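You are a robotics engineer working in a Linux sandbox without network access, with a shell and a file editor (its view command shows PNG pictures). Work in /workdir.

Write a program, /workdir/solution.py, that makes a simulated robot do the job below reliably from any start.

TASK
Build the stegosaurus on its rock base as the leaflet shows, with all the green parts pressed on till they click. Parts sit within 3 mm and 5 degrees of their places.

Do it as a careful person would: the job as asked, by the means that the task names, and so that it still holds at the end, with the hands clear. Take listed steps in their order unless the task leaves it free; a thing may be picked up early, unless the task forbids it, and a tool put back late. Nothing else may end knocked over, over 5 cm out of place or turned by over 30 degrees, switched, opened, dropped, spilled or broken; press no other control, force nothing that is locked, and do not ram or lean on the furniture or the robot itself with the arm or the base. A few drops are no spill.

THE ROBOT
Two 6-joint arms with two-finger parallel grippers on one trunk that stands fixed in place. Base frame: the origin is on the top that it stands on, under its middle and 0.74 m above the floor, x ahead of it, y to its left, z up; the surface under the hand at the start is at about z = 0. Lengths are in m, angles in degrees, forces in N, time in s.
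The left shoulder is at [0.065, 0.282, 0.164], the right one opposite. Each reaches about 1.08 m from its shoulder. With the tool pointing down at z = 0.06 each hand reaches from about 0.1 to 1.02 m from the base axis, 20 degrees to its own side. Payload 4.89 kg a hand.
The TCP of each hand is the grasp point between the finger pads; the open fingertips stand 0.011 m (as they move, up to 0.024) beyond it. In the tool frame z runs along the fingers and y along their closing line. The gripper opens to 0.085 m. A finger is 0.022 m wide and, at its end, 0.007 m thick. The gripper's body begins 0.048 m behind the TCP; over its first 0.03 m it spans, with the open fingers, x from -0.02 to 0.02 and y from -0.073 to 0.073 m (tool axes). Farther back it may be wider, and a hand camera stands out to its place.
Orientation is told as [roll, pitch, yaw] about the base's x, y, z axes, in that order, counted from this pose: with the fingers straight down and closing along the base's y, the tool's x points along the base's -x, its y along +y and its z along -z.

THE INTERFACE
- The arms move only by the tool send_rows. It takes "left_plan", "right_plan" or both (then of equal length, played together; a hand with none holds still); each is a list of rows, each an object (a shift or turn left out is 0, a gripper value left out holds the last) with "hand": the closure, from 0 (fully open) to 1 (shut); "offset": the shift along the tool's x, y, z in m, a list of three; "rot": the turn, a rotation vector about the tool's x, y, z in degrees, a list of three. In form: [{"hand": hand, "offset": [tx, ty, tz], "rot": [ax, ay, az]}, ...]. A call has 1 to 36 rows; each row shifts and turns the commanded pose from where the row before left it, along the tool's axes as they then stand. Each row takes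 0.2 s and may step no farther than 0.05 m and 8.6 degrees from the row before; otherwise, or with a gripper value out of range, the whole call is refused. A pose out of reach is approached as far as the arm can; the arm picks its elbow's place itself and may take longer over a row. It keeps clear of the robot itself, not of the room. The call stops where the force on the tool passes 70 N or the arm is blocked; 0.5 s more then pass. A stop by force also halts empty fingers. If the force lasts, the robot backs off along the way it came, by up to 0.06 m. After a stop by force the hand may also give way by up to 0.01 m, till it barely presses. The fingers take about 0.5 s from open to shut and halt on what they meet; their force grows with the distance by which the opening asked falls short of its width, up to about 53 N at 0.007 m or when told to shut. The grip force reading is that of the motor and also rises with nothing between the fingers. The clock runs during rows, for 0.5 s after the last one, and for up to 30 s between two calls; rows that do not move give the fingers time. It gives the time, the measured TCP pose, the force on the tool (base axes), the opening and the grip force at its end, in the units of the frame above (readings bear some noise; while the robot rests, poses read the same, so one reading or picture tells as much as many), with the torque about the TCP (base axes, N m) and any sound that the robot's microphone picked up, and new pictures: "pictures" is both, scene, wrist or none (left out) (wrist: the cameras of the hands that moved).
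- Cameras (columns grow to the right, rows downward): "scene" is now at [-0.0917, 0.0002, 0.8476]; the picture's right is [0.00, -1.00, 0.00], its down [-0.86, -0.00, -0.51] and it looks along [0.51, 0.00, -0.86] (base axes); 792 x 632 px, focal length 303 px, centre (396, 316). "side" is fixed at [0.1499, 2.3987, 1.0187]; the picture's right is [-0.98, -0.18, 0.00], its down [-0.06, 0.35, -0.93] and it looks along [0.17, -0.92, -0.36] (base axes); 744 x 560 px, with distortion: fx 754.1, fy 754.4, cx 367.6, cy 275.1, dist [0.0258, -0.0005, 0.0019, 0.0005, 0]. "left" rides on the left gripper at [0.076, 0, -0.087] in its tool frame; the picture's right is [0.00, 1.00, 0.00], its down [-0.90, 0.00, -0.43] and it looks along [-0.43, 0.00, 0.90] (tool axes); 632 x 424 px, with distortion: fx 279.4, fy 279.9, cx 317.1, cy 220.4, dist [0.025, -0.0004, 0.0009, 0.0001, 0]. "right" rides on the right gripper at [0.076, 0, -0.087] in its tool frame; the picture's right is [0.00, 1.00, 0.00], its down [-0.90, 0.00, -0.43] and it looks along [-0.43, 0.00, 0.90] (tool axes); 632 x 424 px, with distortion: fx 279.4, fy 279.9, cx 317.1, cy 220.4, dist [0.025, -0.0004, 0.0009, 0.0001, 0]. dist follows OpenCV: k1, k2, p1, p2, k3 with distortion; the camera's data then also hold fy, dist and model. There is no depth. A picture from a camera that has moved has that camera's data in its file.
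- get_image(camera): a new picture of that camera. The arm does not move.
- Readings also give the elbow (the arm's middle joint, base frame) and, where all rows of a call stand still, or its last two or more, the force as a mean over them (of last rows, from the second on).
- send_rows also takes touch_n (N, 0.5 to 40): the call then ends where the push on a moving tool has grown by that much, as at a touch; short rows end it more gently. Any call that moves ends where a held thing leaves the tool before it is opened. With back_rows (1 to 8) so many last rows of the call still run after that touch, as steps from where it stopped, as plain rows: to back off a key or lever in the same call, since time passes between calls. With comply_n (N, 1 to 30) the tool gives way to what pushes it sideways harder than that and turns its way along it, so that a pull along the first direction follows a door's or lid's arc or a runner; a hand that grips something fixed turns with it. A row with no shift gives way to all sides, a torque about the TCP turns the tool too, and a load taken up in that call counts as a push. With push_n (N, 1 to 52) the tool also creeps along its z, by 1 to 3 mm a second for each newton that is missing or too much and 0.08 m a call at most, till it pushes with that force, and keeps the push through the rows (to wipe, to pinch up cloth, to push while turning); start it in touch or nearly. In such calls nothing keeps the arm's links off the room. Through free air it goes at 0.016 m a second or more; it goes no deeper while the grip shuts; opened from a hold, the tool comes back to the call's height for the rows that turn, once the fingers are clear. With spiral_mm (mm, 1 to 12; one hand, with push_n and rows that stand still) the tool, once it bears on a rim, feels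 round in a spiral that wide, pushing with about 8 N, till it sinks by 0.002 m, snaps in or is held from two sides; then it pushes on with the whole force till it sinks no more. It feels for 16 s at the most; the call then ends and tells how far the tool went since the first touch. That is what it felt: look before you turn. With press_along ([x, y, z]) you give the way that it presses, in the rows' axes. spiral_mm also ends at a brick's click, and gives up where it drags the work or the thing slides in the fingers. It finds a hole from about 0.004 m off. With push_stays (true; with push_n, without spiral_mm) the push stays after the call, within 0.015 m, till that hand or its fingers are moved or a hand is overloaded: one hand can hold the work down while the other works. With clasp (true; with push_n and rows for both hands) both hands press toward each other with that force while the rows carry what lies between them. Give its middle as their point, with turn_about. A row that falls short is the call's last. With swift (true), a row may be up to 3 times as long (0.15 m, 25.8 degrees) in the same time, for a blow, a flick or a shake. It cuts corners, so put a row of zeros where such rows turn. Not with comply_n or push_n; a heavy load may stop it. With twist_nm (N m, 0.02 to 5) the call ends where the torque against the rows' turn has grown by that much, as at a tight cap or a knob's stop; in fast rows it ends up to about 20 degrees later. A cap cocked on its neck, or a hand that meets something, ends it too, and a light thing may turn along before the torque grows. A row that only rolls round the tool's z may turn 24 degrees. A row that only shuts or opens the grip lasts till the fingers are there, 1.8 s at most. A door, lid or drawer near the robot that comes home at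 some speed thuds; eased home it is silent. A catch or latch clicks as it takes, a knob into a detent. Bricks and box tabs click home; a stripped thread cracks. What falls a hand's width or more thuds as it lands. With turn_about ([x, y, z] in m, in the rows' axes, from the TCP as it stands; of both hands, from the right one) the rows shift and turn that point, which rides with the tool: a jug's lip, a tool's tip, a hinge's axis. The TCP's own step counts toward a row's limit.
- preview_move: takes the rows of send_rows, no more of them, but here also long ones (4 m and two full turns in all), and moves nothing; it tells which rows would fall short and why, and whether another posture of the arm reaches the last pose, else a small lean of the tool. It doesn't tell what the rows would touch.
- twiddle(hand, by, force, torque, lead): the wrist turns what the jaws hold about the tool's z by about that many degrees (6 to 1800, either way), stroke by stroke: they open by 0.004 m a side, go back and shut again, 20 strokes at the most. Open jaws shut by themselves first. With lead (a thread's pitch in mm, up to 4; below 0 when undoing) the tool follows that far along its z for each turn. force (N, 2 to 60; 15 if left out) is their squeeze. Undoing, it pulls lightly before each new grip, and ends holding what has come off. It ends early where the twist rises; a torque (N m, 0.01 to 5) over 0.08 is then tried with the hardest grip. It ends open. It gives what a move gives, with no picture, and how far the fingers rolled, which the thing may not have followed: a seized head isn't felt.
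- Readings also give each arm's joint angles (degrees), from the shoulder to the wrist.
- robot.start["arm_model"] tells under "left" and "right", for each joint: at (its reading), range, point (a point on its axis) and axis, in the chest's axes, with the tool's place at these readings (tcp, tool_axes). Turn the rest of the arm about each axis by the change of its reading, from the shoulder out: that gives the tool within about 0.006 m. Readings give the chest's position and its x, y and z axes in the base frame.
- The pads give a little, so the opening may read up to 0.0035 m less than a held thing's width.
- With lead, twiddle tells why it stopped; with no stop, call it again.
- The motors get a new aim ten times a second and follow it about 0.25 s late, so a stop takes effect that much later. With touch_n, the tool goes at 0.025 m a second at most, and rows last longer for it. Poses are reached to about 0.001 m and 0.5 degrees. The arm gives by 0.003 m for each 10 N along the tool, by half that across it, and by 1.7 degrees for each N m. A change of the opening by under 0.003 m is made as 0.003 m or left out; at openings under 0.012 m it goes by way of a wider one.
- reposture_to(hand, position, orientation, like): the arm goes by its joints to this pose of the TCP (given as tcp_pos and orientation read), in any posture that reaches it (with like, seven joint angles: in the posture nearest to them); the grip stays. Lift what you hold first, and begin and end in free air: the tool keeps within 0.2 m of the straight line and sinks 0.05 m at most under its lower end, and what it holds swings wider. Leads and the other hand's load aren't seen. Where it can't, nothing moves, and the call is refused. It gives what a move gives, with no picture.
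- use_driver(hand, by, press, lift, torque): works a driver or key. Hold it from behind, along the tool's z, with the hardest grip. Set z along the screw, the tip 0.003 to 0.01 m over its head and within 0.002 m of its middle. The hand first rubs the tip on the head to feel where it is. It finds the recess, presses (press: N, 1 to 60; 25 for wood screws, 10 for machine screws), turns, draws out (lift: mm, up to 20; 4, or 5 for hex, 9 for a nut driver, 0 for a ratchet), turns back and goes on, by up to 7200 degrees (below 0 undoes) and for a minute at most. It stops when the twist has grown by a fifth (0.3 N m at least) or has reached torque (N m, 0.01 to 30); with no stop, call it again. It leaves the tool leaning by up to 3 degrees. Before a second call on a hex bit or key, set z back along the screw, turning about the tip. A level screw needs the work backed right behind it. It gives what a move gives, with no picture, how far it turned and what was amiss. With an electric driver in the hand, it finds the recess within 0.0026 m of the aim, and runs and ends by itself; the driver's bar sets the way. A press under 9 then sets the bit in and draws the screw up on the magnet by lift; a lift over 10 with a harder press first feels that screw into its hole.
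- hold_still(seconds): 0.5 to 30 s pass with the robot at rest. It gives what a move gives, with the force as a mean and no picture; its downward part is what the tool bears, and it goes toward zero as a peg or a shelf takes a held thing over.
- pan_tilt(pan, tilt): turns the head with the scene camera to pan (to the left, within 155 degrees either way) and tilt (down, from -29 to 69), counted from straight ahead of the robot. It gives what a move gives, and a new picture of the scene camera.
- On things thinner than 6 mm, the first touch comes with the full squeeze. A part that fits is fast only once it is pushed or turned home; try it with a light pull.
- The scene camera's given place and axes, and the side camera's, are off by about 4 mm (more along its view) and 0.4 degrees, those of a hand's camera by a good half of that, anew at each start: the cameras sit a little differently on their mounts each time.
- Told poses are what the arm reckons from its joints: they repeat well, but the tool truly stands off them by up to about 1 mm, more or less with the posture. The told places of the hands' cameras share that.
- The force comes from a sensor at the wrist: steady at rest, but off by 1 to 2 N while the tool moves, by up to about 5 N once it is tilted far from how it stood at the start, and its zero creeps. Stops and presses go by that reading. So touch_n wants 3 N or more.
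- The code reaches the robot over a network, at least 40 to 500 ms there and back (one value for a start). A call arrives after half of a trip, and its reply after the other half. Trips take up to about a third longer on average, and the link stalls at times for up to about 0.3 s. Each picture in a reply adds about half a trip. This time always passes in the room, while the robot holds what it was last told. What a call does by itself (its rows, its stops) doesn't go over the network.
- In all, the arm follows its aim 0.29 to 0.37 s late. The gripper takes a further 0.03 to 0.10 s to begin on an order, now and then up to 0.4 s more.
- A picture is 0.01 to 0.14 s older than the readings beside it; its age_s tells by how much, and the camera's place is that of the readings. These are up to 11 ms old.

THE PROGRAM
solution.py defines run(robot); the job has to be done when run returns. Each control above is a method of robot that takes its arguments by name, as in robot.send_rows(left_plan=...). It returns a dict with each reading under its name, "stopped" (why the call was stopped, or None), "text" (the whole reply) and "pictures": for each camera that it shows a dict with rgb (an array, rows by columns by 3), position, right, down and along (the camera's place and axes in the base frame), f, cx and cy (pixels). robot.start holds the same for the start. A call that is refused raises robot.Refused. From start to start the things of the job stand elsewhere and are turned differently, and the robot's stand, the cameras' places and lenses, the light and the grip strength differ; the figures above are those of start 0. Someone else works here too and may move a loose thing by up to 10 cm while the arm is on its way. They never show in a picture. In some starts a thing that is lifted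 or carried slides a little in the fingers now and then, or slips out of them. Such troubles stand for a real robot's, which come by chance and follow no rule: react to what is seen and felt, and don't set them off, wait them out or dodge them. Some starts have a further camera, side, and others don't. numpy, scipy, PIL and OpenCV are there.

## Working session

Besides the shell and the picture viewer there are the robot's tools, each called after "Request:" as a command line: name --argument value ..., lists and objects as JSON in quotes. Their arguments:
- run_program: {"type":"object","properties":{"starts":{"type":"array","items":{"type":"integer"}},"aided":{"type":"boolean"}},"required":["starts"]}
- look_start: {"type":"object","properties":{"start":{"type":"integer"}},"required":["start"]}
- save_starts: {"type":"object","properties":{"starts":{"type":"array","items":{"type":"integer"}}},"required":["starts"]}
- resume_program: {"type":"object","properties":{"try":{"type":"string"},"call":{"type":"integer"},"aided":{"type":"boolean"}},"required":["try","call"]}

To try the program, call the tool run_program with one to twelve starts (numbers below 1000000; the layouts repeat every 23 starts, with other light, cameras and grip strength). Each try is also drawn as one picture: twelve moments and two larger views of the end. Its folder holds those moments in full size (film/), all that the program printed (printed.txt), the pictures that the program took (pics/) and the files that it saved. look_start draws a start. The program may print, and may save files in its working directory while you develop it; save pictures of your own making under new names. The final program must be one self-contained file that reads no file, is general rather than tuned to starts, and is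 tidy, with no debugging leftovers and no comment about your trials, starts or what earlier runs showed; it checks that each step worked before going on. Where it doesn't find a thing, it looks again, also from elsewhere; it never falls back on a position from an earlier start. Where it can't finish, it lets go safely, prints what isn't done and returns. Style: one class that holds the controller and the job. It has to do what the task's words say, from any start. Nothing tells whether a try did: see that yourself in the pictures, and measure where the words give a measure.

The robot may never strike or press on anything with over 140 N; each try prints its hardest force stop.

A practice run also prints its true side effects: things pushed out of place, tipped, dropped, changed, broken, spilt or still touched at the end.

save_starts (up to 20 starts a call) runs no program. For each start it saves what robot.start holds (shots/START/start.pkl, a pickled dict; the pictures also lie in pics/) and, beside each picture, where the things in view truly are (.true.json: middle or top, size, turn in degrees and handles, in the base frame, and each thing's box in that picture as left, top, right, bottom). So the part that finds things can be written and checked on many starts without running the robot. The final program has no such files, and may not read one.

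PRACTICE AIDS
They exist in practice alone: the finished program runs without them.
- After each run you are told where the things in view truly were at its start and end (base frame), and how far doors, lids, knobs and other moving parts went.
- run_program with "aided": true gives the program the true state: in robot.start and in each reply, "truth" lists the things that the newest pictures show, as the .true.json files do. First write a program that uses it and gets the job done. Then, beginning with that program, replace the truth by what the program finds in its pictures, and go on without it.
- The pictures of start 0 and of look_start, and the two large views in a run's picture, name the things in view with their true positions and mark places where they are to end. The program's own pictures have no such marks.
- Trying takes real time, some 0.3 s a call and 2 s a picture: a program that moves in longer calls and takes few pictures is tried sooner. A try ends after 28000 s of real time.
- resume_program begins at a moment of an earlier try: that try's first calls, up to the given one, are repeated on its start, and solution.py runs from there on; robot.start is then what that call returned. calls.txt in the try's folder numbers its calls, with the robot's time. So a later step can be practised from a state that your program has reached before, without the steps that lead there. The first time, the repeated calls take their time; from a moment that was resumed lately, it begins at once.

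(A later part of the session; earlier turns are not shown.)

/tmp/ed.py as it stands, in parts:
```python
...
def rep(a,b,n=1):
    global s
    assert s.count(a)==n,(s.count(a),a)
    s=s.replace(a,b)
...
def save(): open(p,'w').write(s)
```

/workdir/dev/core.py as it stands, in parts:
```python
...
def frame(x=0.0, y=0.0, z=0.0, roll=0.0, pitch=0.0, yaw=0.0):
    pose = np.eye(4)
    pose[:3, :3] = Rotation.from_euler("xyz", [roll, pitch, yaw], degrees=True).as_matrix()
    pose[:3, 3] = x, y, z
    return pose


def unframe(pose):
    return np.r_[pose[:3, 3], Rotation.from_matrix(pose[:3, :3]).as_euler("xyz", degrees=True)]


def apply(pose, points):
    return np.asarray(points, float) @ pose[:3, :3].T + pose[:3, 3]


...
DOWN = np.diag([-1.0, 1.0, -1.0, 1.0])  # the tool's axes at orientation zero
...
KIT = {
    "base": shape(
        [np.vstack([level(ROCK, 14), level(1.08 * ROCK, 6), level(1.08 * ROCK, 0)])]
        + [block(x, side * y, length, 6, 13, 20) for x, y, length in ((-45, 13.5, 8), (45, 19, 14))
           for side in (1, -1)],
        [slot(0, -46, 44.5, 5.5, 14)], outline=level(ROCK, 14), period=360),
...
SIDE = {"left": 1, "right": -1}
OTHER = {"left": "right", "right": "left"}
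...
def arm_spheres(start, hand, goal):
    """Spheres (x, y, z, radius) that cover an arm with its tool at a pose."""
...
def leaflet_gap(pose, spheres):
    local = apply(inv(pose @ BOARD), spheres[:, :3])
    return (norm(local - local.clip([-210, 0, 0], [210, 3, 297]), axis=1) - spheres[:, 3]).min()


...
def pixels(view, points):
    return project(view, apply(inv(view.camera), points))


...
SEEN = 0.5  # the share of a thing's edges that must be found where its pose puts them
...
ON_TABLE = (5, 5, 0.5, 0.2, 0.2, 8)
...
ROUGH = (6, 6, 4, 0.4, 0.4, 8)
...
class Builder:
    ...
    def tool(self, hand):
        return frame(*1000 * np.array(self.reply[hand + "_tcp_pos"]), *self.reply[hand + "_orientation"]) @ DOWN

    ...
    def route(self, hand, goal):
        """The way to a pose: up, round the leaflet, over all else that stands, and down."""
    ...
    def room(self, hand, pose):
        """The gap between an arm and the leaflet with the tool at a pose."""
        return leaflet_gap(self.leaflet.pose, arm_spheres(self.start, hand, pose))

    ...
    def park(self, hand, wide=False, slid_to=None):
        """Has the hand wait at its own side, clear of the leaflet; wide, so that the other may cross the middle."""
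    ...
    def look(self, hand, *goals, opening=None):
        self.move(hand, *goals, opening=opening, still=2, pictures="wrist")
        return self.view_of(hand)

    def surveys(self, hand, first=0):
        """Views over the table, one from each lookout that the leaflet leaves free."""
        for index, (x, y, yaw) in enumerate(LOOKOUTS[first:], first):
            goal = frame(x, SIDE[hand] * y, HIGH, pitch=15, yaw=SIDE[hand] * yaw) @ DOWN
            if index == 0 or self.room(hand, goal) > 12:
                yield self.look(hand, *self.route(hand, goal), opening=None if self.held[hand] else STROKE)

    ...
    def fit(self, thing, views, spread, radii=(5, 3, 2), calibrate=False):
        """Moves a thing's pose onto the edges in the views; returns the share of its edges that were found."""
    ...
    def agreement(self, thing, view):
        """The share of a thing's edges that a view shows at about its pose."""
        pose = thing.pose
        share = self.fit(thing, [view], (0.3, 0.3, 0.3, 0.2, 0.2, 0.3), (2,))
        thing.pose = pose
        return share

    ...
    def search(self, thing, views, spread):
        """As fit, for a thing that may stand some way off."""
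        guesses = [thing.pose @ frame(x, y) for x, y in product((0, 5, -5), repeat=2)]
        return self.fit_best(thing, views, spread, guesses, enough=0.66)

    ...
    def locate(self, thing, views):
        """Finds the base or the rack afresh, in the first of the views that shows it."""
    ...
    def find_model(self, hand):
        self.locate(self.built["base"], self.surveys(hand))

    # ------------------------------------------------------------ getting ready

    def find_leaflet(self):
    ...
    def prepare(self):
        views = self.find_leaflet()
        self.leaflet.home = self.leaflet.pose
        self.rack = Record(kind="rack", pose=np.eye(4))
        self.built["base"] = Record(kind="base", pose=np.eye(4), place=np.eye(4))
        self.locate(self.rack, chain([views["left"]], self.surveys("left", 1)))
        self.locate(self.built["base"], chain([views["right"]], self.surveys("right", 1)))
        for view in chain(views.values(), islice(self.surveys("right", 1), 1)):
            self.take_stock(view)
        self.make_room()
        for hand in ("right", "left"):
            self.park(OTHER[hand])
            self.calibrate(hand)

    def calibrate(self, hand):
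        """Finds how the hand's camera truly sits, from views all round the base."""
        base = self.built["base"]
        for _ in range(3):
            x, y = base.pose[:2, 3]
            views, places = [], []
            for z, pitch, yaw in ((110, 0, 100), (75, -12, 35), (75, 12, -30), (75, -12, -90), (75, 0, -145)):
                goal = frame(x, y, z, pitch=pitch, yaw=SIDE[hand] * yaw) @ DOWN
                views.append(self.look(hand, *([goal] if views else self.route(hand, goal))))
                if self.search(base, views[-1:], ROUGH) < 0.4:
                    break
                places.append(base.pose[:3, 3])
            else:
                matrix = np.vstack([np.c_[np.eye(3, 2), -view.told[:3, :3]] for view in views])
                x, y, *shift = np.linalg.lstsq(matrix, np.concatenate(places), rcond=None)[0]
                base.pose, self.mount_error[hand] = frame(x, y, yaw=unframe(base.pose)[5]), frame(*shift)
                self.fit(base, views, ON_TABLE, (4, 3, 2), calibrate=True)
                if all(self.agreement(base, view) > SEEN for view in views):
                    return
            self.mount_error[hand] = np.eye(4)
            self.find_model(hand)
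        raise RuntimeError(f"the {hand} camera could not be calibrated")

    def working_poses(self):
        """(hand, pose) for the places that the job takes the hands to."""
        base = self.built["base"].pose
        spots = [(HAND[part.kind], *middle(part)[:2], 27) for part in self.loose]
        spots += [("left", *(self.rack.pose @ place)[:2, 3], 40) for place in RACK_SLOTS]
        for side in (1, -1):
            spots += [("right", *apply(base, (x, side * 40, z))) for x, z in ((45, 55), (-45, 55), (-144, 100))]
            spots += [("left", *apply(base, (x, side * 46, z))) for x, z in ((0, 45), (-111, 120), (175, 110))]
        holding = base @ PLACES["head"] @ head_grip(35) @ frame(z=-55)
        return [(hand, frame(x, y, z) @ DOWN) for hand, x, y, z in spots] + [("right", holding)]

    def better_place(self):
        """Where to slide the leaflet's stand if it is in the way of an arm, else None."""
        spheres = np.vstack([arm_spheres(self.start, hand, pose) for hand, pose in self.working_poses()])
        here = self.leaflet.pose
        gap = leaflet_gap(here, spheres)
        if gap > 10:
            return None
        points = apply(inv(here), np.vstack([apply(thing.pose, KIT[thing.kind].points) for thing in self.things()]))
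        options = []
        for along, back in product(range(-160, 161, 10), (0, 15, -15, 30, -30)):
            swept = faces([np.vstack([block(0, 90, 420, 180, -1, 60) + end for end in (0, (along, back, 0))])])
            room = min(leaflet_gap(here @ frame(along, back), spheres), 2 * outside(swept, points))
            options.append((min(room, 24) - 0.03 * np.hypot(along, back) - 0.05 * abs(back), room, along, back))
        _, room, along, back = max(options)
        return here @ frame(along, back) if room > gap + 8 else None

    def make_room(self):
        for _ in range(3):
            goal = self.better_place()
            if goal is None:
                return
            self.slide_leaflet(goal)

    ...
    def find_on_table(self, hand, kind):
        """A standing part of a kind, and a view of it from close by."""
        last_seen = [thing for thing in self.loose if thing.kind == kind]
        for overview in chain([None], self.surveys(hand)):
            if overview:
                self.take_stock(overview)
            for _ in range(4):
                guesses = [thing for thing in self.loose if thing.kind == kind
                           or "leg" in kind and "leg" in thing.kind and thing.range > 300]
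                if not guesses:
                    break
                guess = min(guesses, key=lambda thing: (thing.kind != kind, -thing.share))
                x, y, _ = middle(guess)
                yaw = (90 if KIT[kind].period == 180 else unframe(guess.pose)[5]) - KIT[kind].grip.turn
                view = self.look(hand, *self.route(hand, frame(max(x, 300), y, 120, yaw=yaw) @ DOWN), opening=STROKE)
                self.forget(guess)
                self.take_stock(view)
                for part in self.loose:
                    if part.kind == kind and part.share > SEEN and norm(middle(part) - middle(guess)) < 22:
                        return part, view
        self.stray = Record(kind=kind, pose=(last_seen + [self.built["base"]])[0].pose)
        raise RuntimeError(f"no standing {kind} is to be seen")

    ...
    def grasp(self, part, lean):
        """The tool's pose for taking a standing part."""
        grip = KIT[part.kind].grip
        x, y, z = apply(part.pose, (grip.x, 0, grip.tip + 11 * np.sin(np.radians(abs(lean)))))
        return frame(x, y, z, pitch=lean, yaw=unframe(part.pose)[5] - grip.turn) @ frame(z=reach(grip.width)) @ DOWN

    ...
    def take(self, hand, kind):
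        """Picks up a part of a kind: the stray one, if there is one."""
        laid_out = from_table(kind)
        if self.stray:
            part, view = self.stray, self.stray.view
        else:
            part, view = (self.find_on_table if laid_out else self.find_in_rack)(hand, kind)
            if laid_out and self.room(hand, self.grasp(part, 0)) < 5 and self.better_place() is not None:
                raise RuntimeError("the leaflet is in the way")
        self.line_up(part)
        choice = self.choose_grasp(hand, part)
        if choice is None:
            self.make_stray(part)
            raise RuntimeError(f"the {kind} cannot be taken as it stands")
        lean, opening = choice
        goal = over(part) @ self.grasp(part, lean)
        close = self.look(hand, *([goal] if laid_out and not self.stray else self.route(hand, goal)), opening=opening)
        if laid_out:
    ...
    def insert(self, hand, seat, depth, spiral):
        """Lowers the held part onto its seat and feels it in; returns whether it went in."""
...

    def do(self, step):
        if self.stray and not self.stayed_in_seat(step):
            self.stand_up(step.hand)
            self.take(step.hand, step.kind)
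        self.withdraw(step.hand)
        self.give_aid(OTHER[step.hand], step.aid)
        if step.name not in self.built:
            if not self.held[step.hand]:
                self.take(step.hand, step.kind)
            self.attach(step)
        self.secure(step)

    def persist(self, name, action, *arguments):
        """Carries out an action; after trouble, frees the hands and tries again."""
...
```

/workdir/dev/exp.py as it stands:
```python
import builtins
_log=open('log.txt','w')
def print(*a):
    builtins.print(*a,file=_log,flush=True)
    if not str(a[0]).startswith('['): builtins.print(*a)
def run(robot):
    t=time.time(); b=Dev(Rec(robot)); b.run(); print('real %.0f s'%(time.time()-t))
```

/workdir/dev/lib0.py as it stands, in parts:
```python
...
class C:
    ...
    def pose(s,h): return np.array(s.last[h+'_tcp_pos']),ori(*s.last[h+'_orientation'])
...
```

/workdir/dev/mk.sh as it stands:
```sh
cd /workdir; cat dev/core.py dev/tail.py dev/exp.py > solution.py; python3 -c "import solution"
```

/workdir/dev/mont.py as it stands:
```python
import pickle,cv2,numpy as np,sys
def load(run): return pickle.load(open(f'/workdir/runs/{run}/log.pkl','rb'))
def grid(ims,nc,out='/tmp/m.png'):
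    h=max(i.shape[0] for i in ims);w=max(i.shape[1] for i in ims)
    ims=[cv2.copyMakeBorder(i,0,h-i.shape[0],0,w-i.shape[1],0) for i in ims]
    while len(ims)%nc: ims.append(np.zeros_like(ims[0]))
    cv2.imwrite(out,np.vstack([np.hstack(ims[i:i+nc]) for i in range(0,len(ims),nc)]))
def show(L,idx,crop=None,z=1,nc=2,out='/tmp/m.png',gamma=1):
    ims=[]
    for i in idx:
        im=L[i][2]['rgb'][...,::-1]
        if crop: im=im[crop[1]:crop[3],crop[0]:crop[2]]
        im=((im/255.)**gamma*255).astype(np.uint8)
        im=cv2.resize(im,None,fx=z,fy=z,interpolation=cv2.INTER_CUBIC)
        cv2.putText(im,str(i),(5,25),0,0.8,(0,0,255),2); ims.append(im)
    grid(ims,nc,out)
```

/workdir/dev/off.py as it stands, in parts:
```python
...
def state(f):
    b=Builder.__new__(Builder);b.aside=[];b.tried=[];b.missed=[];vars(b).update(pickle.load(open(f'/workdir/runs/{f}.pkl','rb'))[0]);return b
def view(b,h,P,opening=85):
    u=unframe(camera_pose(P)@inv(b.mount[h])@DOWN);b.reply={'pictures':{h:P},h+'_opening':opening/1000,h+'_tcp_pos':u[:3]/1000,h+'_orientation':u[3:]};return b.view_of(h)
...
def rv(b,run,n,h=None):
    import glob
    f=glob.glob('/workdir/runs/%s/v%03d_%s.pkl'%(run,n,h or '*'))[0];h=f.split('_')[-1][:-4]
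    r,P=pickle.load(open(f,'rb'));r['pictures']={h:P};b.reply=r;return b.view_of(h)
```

View /tmp/m.png

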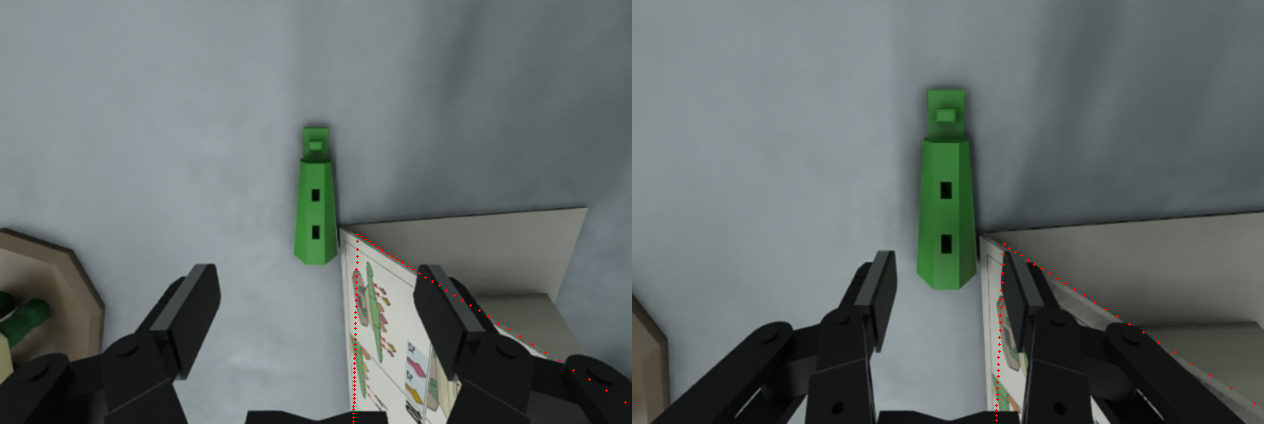

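```bash
cd /workdir; cat > /tmp/t24.py <<'E'
import sys; sys.path.insert(0,'/workdir/dev')
from off import *
import glob
def show(b,v,pose):
    im=np.clip(v.image[...,::-1],0,255).astype(np.uint8).copy()
    o=apply(pose,KIT['leaflet'].outline); 
    P=np.vstack([np.linspace(a,c,40) for a,c in zip(o,np.roll(o,1,0))]); P=P[apply(inv(v.camera),P)[:,2]>20]
    at=pixels(v,P); 
    if v.hand=='scene': im=im[330:542,238:554]; at=at-(238,330)
    else: im=im[:212,(316 if v.hand=='left' else 0):][:,:316] if 0 else im[:212]; 
    z=2 if v.hand=='scene' else 1
    im=cv2.resize(im,None,fx=z,fy=z,interpolation=cv2.INTER_CUBIC)
    for p in (at+.5)*z-.5: cv2.circle(im,tuple(np.clip(p*16,-9999,99999).astype(int)),16,(0,0,255),-1,cv2.LINE_AA,4)
    return im
rows=[]
for run in sys.argv[1:]:
    b=state(run+'/plaque'); F=sorted(glob.glob('/workdir/runs/%s/v0[0-3]*'%run)); N=[int(f.split('/v')[-1][:3]) for f in F]
    i=max(k for k,f in enumerate(F) if 'scene' in f); print(run,unframe(b.leaflet.pose),N[i:i+3])
    s,l,r=[show(b,rv(b,run,n),b.leaflet.pose) for n in N[i:i+3]]
    rows.append(np.hstack([s,np.vstack([l,r])]))
cv2.imwrite('/tmp/m.png',np.vstack(rows))
E
python3 /tmp/t24.py 039_start76 038_start53 038_start46
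```

```text
039_start76 [263.    6.    0.    0.    0.   94.5] [23, 25, 27]
038_start53 [263.    9.    0.    0.    0.   93.5] [23, 25, 27]
038_start46 [343.  76.   0.   0.   0.  89.] [1, 3, 5]
```

View /tmp/m.png

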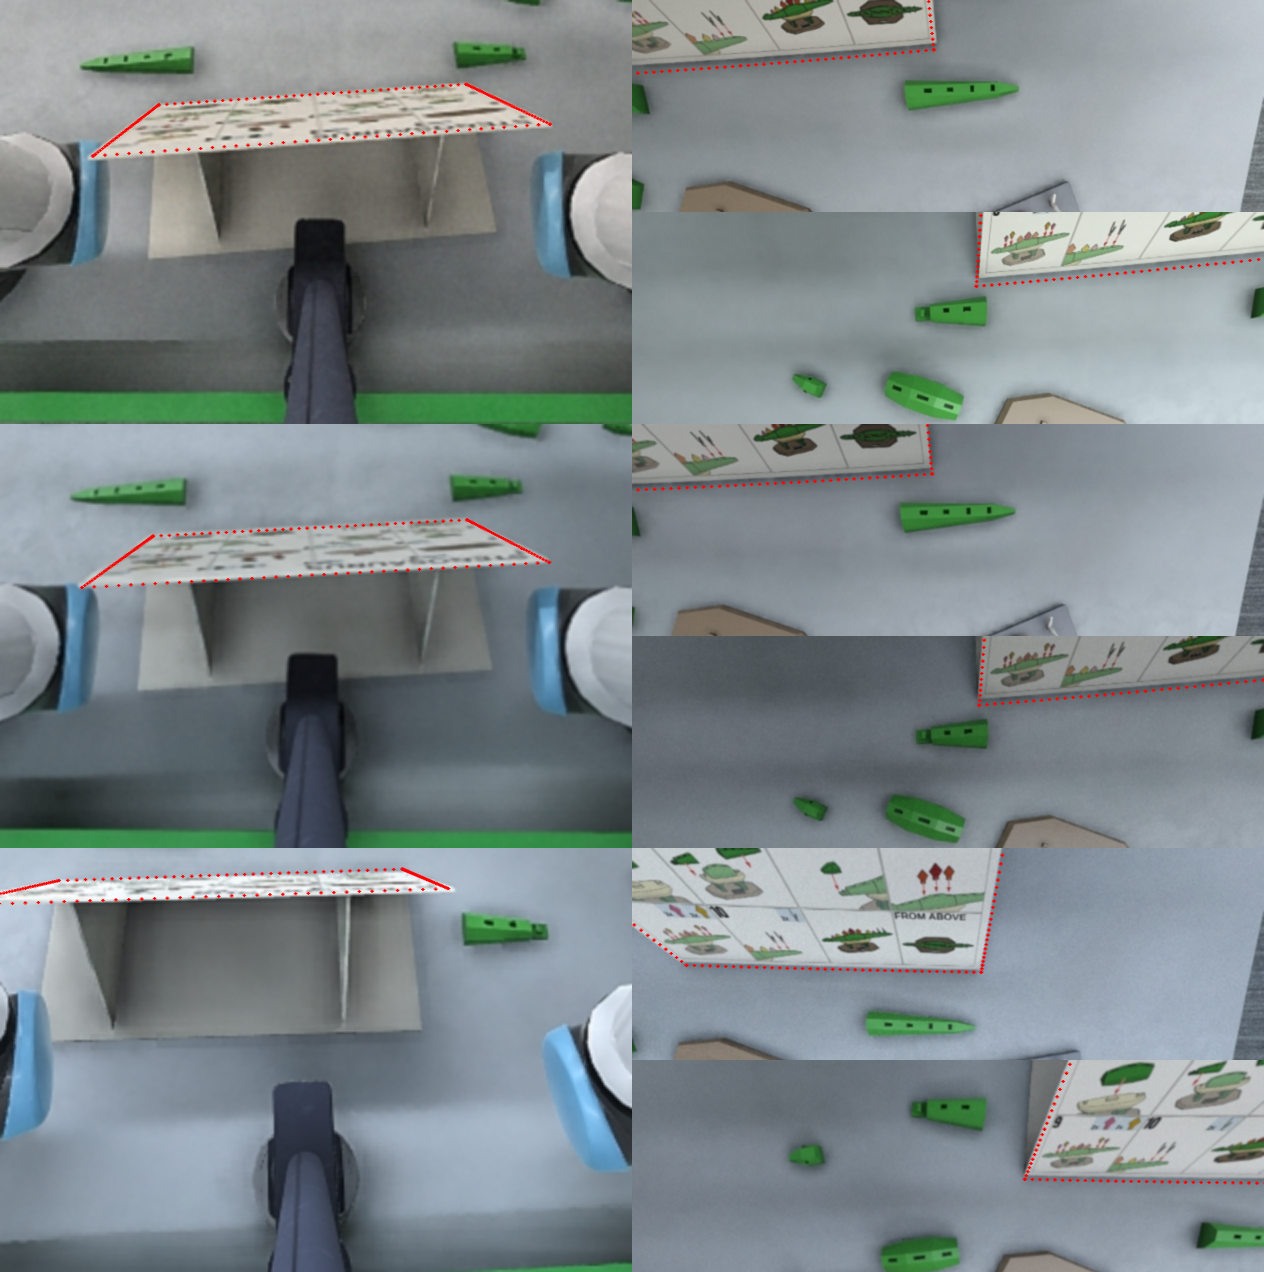

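```bash
cd /workdir; cat > /tmp/t25.py <<'E'
import sys; sys.path.insert(0,'/workdir/dev')
from off import *
import glob,re
for run in sys.argv[1:]:
    b=state(run+'/plaque'); out=[]
    F=sorted(glob.glob('/workdir/runs/%s/v*.pkl'%run))
    S=sorted((pickle.load(open(f,'rb'))[1],f) for f in glob.glob('/workdir/runs/%s/[a-u]*.pkl'%run)+glob.glob('/workdir/runs/%s/y*.pkl'%run))
    n0=S[0][0]
    for f in F:
        n=int(f.split('/v')[-1][:3]); 
        if 'scene' in f or n<n0-16: continue
        st=[s for k,s in S if k<=n] or [S[0][1]]
        b=state(st[-1][len('/workdir/runs/'):-4]); b.reply=pickle.load(open(f,'rb'))[0]
        for h in SIDE:
            r=b.room(h,b.tool(h))
            if r<6: out.append('%d %s %s %.0f'%(n,h[0],st[-1].split('/')[-1][:-4],r))
    print(run,'; '.join(out),flush=True)
E
python3 /tmp/t25.py $(cd runs; ls -d 038_*) > /tmp/a0.txt & python3 /tmp/t25.py $(cd runs; ls -d 039_*) > /tmp/a1.txt; wait; cut -c1-700 /tmp/a0.txt /tmp/a1.txt; grep -n "base" runs/039_start76/log.txt | head -24 | cut -c1-110
```

```text
038_start46 
038_start47 
038_start48 
038_start49 
038_start50 
038_start51 
038_start52 
038_start53 46 l plaque 0; 60 l plaque -7
038_start54 
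038_start55 
038_start56 
038_start57 
039_start58 
039_start59 
039_start60 
039_start61 
039_start62 
039_start63 
039_start64 
039_start65 
039_start66 
039_start67 
039_start68 
039_start76 46 l plaque -9; 60 l plaque -17; 307 r head -14; 361 r head -14; 363 r head -14
2:[5 6]   best base  0.92 [498.93 -62.72  -1.08  -0.18  -0.17  70.86] d [ 1.84  1.72 -1.08 -0.18 -0.17 -1.14]
7:[31 54]   best base  0.81 [499.94 -63.74  -0.73   0.13  -0.2   70.96] d [-0.63 -1.29 -0.73  0.13 -0.2   0.09
8:[32 57]   best base  0.04 [502.07 -69.63   1.77  -0.    -0.23  72.83] d [-4.87 -3.93  2.53 -0.12 -0.03  1.87
9:[34 60]   best base  0.90 [581.38 -88.6   -1.43  -0.25  -0.05  72.15] d [ 1.76 -0.88 -1.43 -0.25 -0.05  0.15
10:[36 66]   best base  0.81 [582.77 -89.02  -0.7    0.15   0.    72.17] d [ 0.02 -1.45 -0.7   0.15  0.    0.0
11:[37 70]   best base  0.88 [581.73 -88.67  -0.87  -0.4   -0.2   72.11] d [ 0.01  1.1  -0.18 -0.54 -0.2  -0.0
12:[38 73]   best base  0.82 [580.41 -89.51  -0.45  -0.3    0.11  72.01] d [-1.2   1.    0.44  0.1   0.31 -0.1
13:[39 76]   best base  0.88 [580.66 -90.62  -0.55   0.27  -0.05  72.27] d [-0.98 -0.58 -0.11  0.56 -0.16  0.2
14:[40 80]   best base  0.76 [581.77 -90.97  -0.76   0.57   0.06  72.09] d [ 0.   -1.17 -0.2   0.3   0.1  -0.1
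15:[40 80]   fit base  0.81 [581.66 -89.71   0.56   0.06   0.02  72.54] d [0.08 0.04 0.56 0.06 0.02 0.45] [-0.
16:[40 80]   fit base agree 0.81 [581.71 -89.62   0.45   0.15  -0.01  72.57] d [ 0.1  -0.02 -0.12  0.09 -0.02 
17:[40 80]   fit base agree 0.88 [581.71 -89.76   0.45  -0.15   0.03  72.46] d [-0.03 -0.06 -0.12 -0.21  0.02 
18:[40 80]   fit base agree 0.85 [581.69 -89.64   0.49  -0.04   0.12  72.52] d [ 0.08 -0.01 -0.07 -0.11  0.11 
19:[40 80]   fit base agree 0.88 [581.62 -89.88   0.66   0.09   0.02  72.58] d [-0.17 -0.01  0.09  0.02  0.   
20:[40 80]   fit base agree 0.76 [581.57 -89.75   0.38   0.29  -0.04  72.53] d [-0.06  0.07 -0.18  0.23 -0.06 
21:[44 88]   best base  0.80 [578.41 -89.07  -3.31   0.63  -0.2   72.42] d [-0.36  3.29 -3.88  0.56 -0.22 -0.1
22:[45 91]   best base  0.83 [581.31 -87.55  -3.09  -0.27  -0.33  72.47] d [ 2.33 -2.3   0.24 -0.9  -0.13  0.0
24:[46 95]   best base  0.82 [582.88 -88.72  -3.58  -0.51  -0.13  72.46] d [-0.65 -1.85 -0.49 -0.24  0.2  -0.0
25:[47 98]   best base  0.84 [583.27 -91.98  -3.3   -0.39  -0.04  72.65] d [-2.99 -1.36  0.27  0.13  0.09  0.1
26:[48 101]   best base  0.87 [581.25 -92.72  -3.62   0.45   0.06  72.5 ] d [-1.3   1.71 -0.31  0.83  0.1  -0.
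27:[48 101]   fit base  0.81 [581.07 -90.23  -1.    -0.12  -0.2   72.31] d [-0.02 -0.04 -1.   -0.12 -0.2  -0.2
28:[48 101]   fit base agree 0.82 [580.88 -90.19  -1.04   0.25  -0.13  72.31] d [-0.02  0.19 -0.04  0.37  0.07
29:[48 101]   fit base agree 0.85 [581.09 -90.28  -0.97  -0.23  -0.14  72.26] d [-0.04 -0.04  0.04 -0.11  0.05
30:[48 101]   fit base agree 0.83 [581.03 -90.27  -0.97  -0.23  -0.11  72.27] d [-0.05  0.02  0.03 -0.11  0.09
```

```bash
cd /workdir; cat > /tmp/e11.py <<'E'
exec(open('/tmp/ed.py').read())
rep('''        self.locate(self.built["base"], self.surveys(hand))

''','''        self.locate(self.built["base"], self.surveys(hand))
        self.check_room()

''')
rep('''            self.park(OTHER[hand])
            self.calibrate(hand)
''','''            self.persist(f"{hand} camera", self.calibrate, hand)
''')
i=s.index('        base = self.built["base"]\n        for _ in range(3):\n            x, y = base.pose[:2, 3]'); j=s.index('    def working_poses')
s=s[:i]+'''        self.park(OTHER[hand])
        base, views, places = self.built["base"], [], []
        x, y = base.pose[:2, 3]
        for z, pitch, yaw in ((110, 0, 100), (75, -12, 35), (75, 12, -30), (75, -12, -90), (75, 0, -145)):
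            goal = frame(x, y, z, pitch=pitch, yaw=SIDE[hand] * yaw) @ DOWN
            views.append(self.look(hand, *([goal] if views else self.route(hand, goal))))
            if self.search(base, views[-1:], ROUGH) < 0.4:
                break
            places.append(base.pose[:3, 3])
        else:
            matrix = np.vstack([np.c_[np.eye(3, 2), -view.told[:3, :3]] for view in views])
            x, y, *shift = np.linalg.lstsq(matrix, np.concatenate(places), rcond=None)[0]
            base.pose, self.mount_error[hand] = frame(x, y, yaw=unframe(base.pose)[5]), frame(*shift)
            self.fit(base, views, ON_TABLE, (4, 3, 2), calibrate=True)
            if all(self.agreement(base, view) > SEEN for view in views):
                return
        self.mount_error[hand] = np.eye(4)
        self.find_model(hand)
        raise RuntimeError("the base is not where it was")

'''+s[j:]
rep('''    def better_place(self):
        """Where to slide the leaflet's stand if it is in the way of an arm, else None."""''','''    def better_place(self, margin):
        """Where to slide the leaflet's stand if an arm would pass it by less than a margin, else None."""''')
rep("        if gap > 10:\n","        if gap > margin:\n")
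rep('''    def make_room(self):
        for _ in range(3):
            goal = self.better_place()
''','''    def check_room(self):
        if self.better_place(4) is not None:
            raise RuntimeError("the leaflet is in the way")

    def make_room(self):
        for _ in range(3):
            goal = self.better_place(10)
''')
rep('''            if laid_out and self.room(hand, self.grasp(part, 0)) < 5 and self.better_place() is not None:
                raise RuntimeError("the leaflet is in the way")
''','')
rep('''                    break
                guess = min(guesses''','''                    break
                self.check_room()
                guess = min(guesses''')
rep('''    def do(self, step):
''','''    def do(self, step):
        self.check_room()
''')
save()
E
cat /tmp/ed.py; python3 /tmp/e11.py; cat > /tmp/t26.py <<'E'
import sys; sys.path.insert(0,'/workdir/dev')
from off import *
import glob
for run in sys.argv[1:]:
    out=[];t=time.time()
    for st in ('plaque','first_hind_leg','back','neck','tail','head','red_plate'):
        b=state(run+'/'+st); sp=np.vstack([arm_spheres(b.start,h,p) for h,p in b.working_poses()]); g=leaflet_gap(b.leaflet.pose,sp); r=b.better_place(4)
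        out.append('%.0f%s'%(g,'' if r is None else '->%s(%.0f)'%(unframe(inv(b.leaflet.pose)@r)[:2].round(),leaflet_gap(r,sp))))
    print(run,' '.join(out),'%.1f s'%((time.time()-t)/14),flush=True)
E
python3 /tmp/t26.py $(cd runs; ls -d 038_*) > /tmp/a0.txt & python3 /tmp/t26.py $(cd runs; ls -d 039_*) > /tmp/a1.txt; wait; cat /tmp/a0.txt /tmp/a1.txt
```

```text
p='/workdir/dev/core.py'; s=open(p).read()
def rep(a,b,n=1):
    global s
    assert s.count(a)==n,(s.count(a),a)
    s=s.replace(a,b)
def between(a,b,new):
    global s
    i=s.index(a); j=s.index(b,i); s=s[:i]+new+s[j:]
def save(): open(p,'w').write(s)
038_start46 15 11 11 11 11 11 12 0.1 s
038_start47 13 13 15 15 15 15 42 0.1 s
038_start48 16 16 16 16 16 16 16 0.1 s
038_start49 21 21 21 21 21 26 27 0.1 s
038_start50 24 24 28 28 28 28 28 0.1 s
038_start51 16 16 16 16 16 31 32 0.1 s
038_start52 14 13 13 13 13 13 13 0.1 s
038_start53 -5 -5 -5 -5 -5->[-10. -30.](13) -5->[-20. -30.](16) -5->[-20. -30.](16) 0.1 s
038_start54 20 20 21 21 21 21 20 0.1 s
038_start55 20 19 19 19 19 19 19 0.1 s
038_start56 10 10 10 10 10 10 9 0.0 s
038_start57 17 16 16 16 16 16 16 0.1 s
039_start58 25 25 25 23 29 29 29 0.1 s
039_start59 19 19 19 19 19 19 19 0.1 s
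039_start60 16 16 16 15 16 16 17 0.1 s
039_start61 14 14 14 14 14 15 15 0.1 s
039_start62 25 25 25 25 25 26 26 0.1 s
039_start63 12 8 8 8 9 9 13 0.1 s
039_start64 25 25 28 28 28 28 28 0.1 s
039_start65 17 16 16 16 16 16 16 0.1 s
039_start66 14 15 21 21 21 23 31 0.1 s
039_start67 22 22 22 22 22 22 22 0.1 s
039_start68 22 21 21 21 21 21 21 0.1 s
039_start76 -21->[-20.   0.](-9) -21->[-20.   0.](-8) -22->[-30.   0.](-8) -22->[-30.   0.](-8) -13->[ 10. -30.](2) -13->[  0. -30.](1) 18 0.2 s
```

```bash
cd /workdir; cp dev/core.py dev/core_v9.py; sh dev/mk.sh; rm -f log.txt; awk 'length>120' dev/core.py
```

```text
(no output)
```

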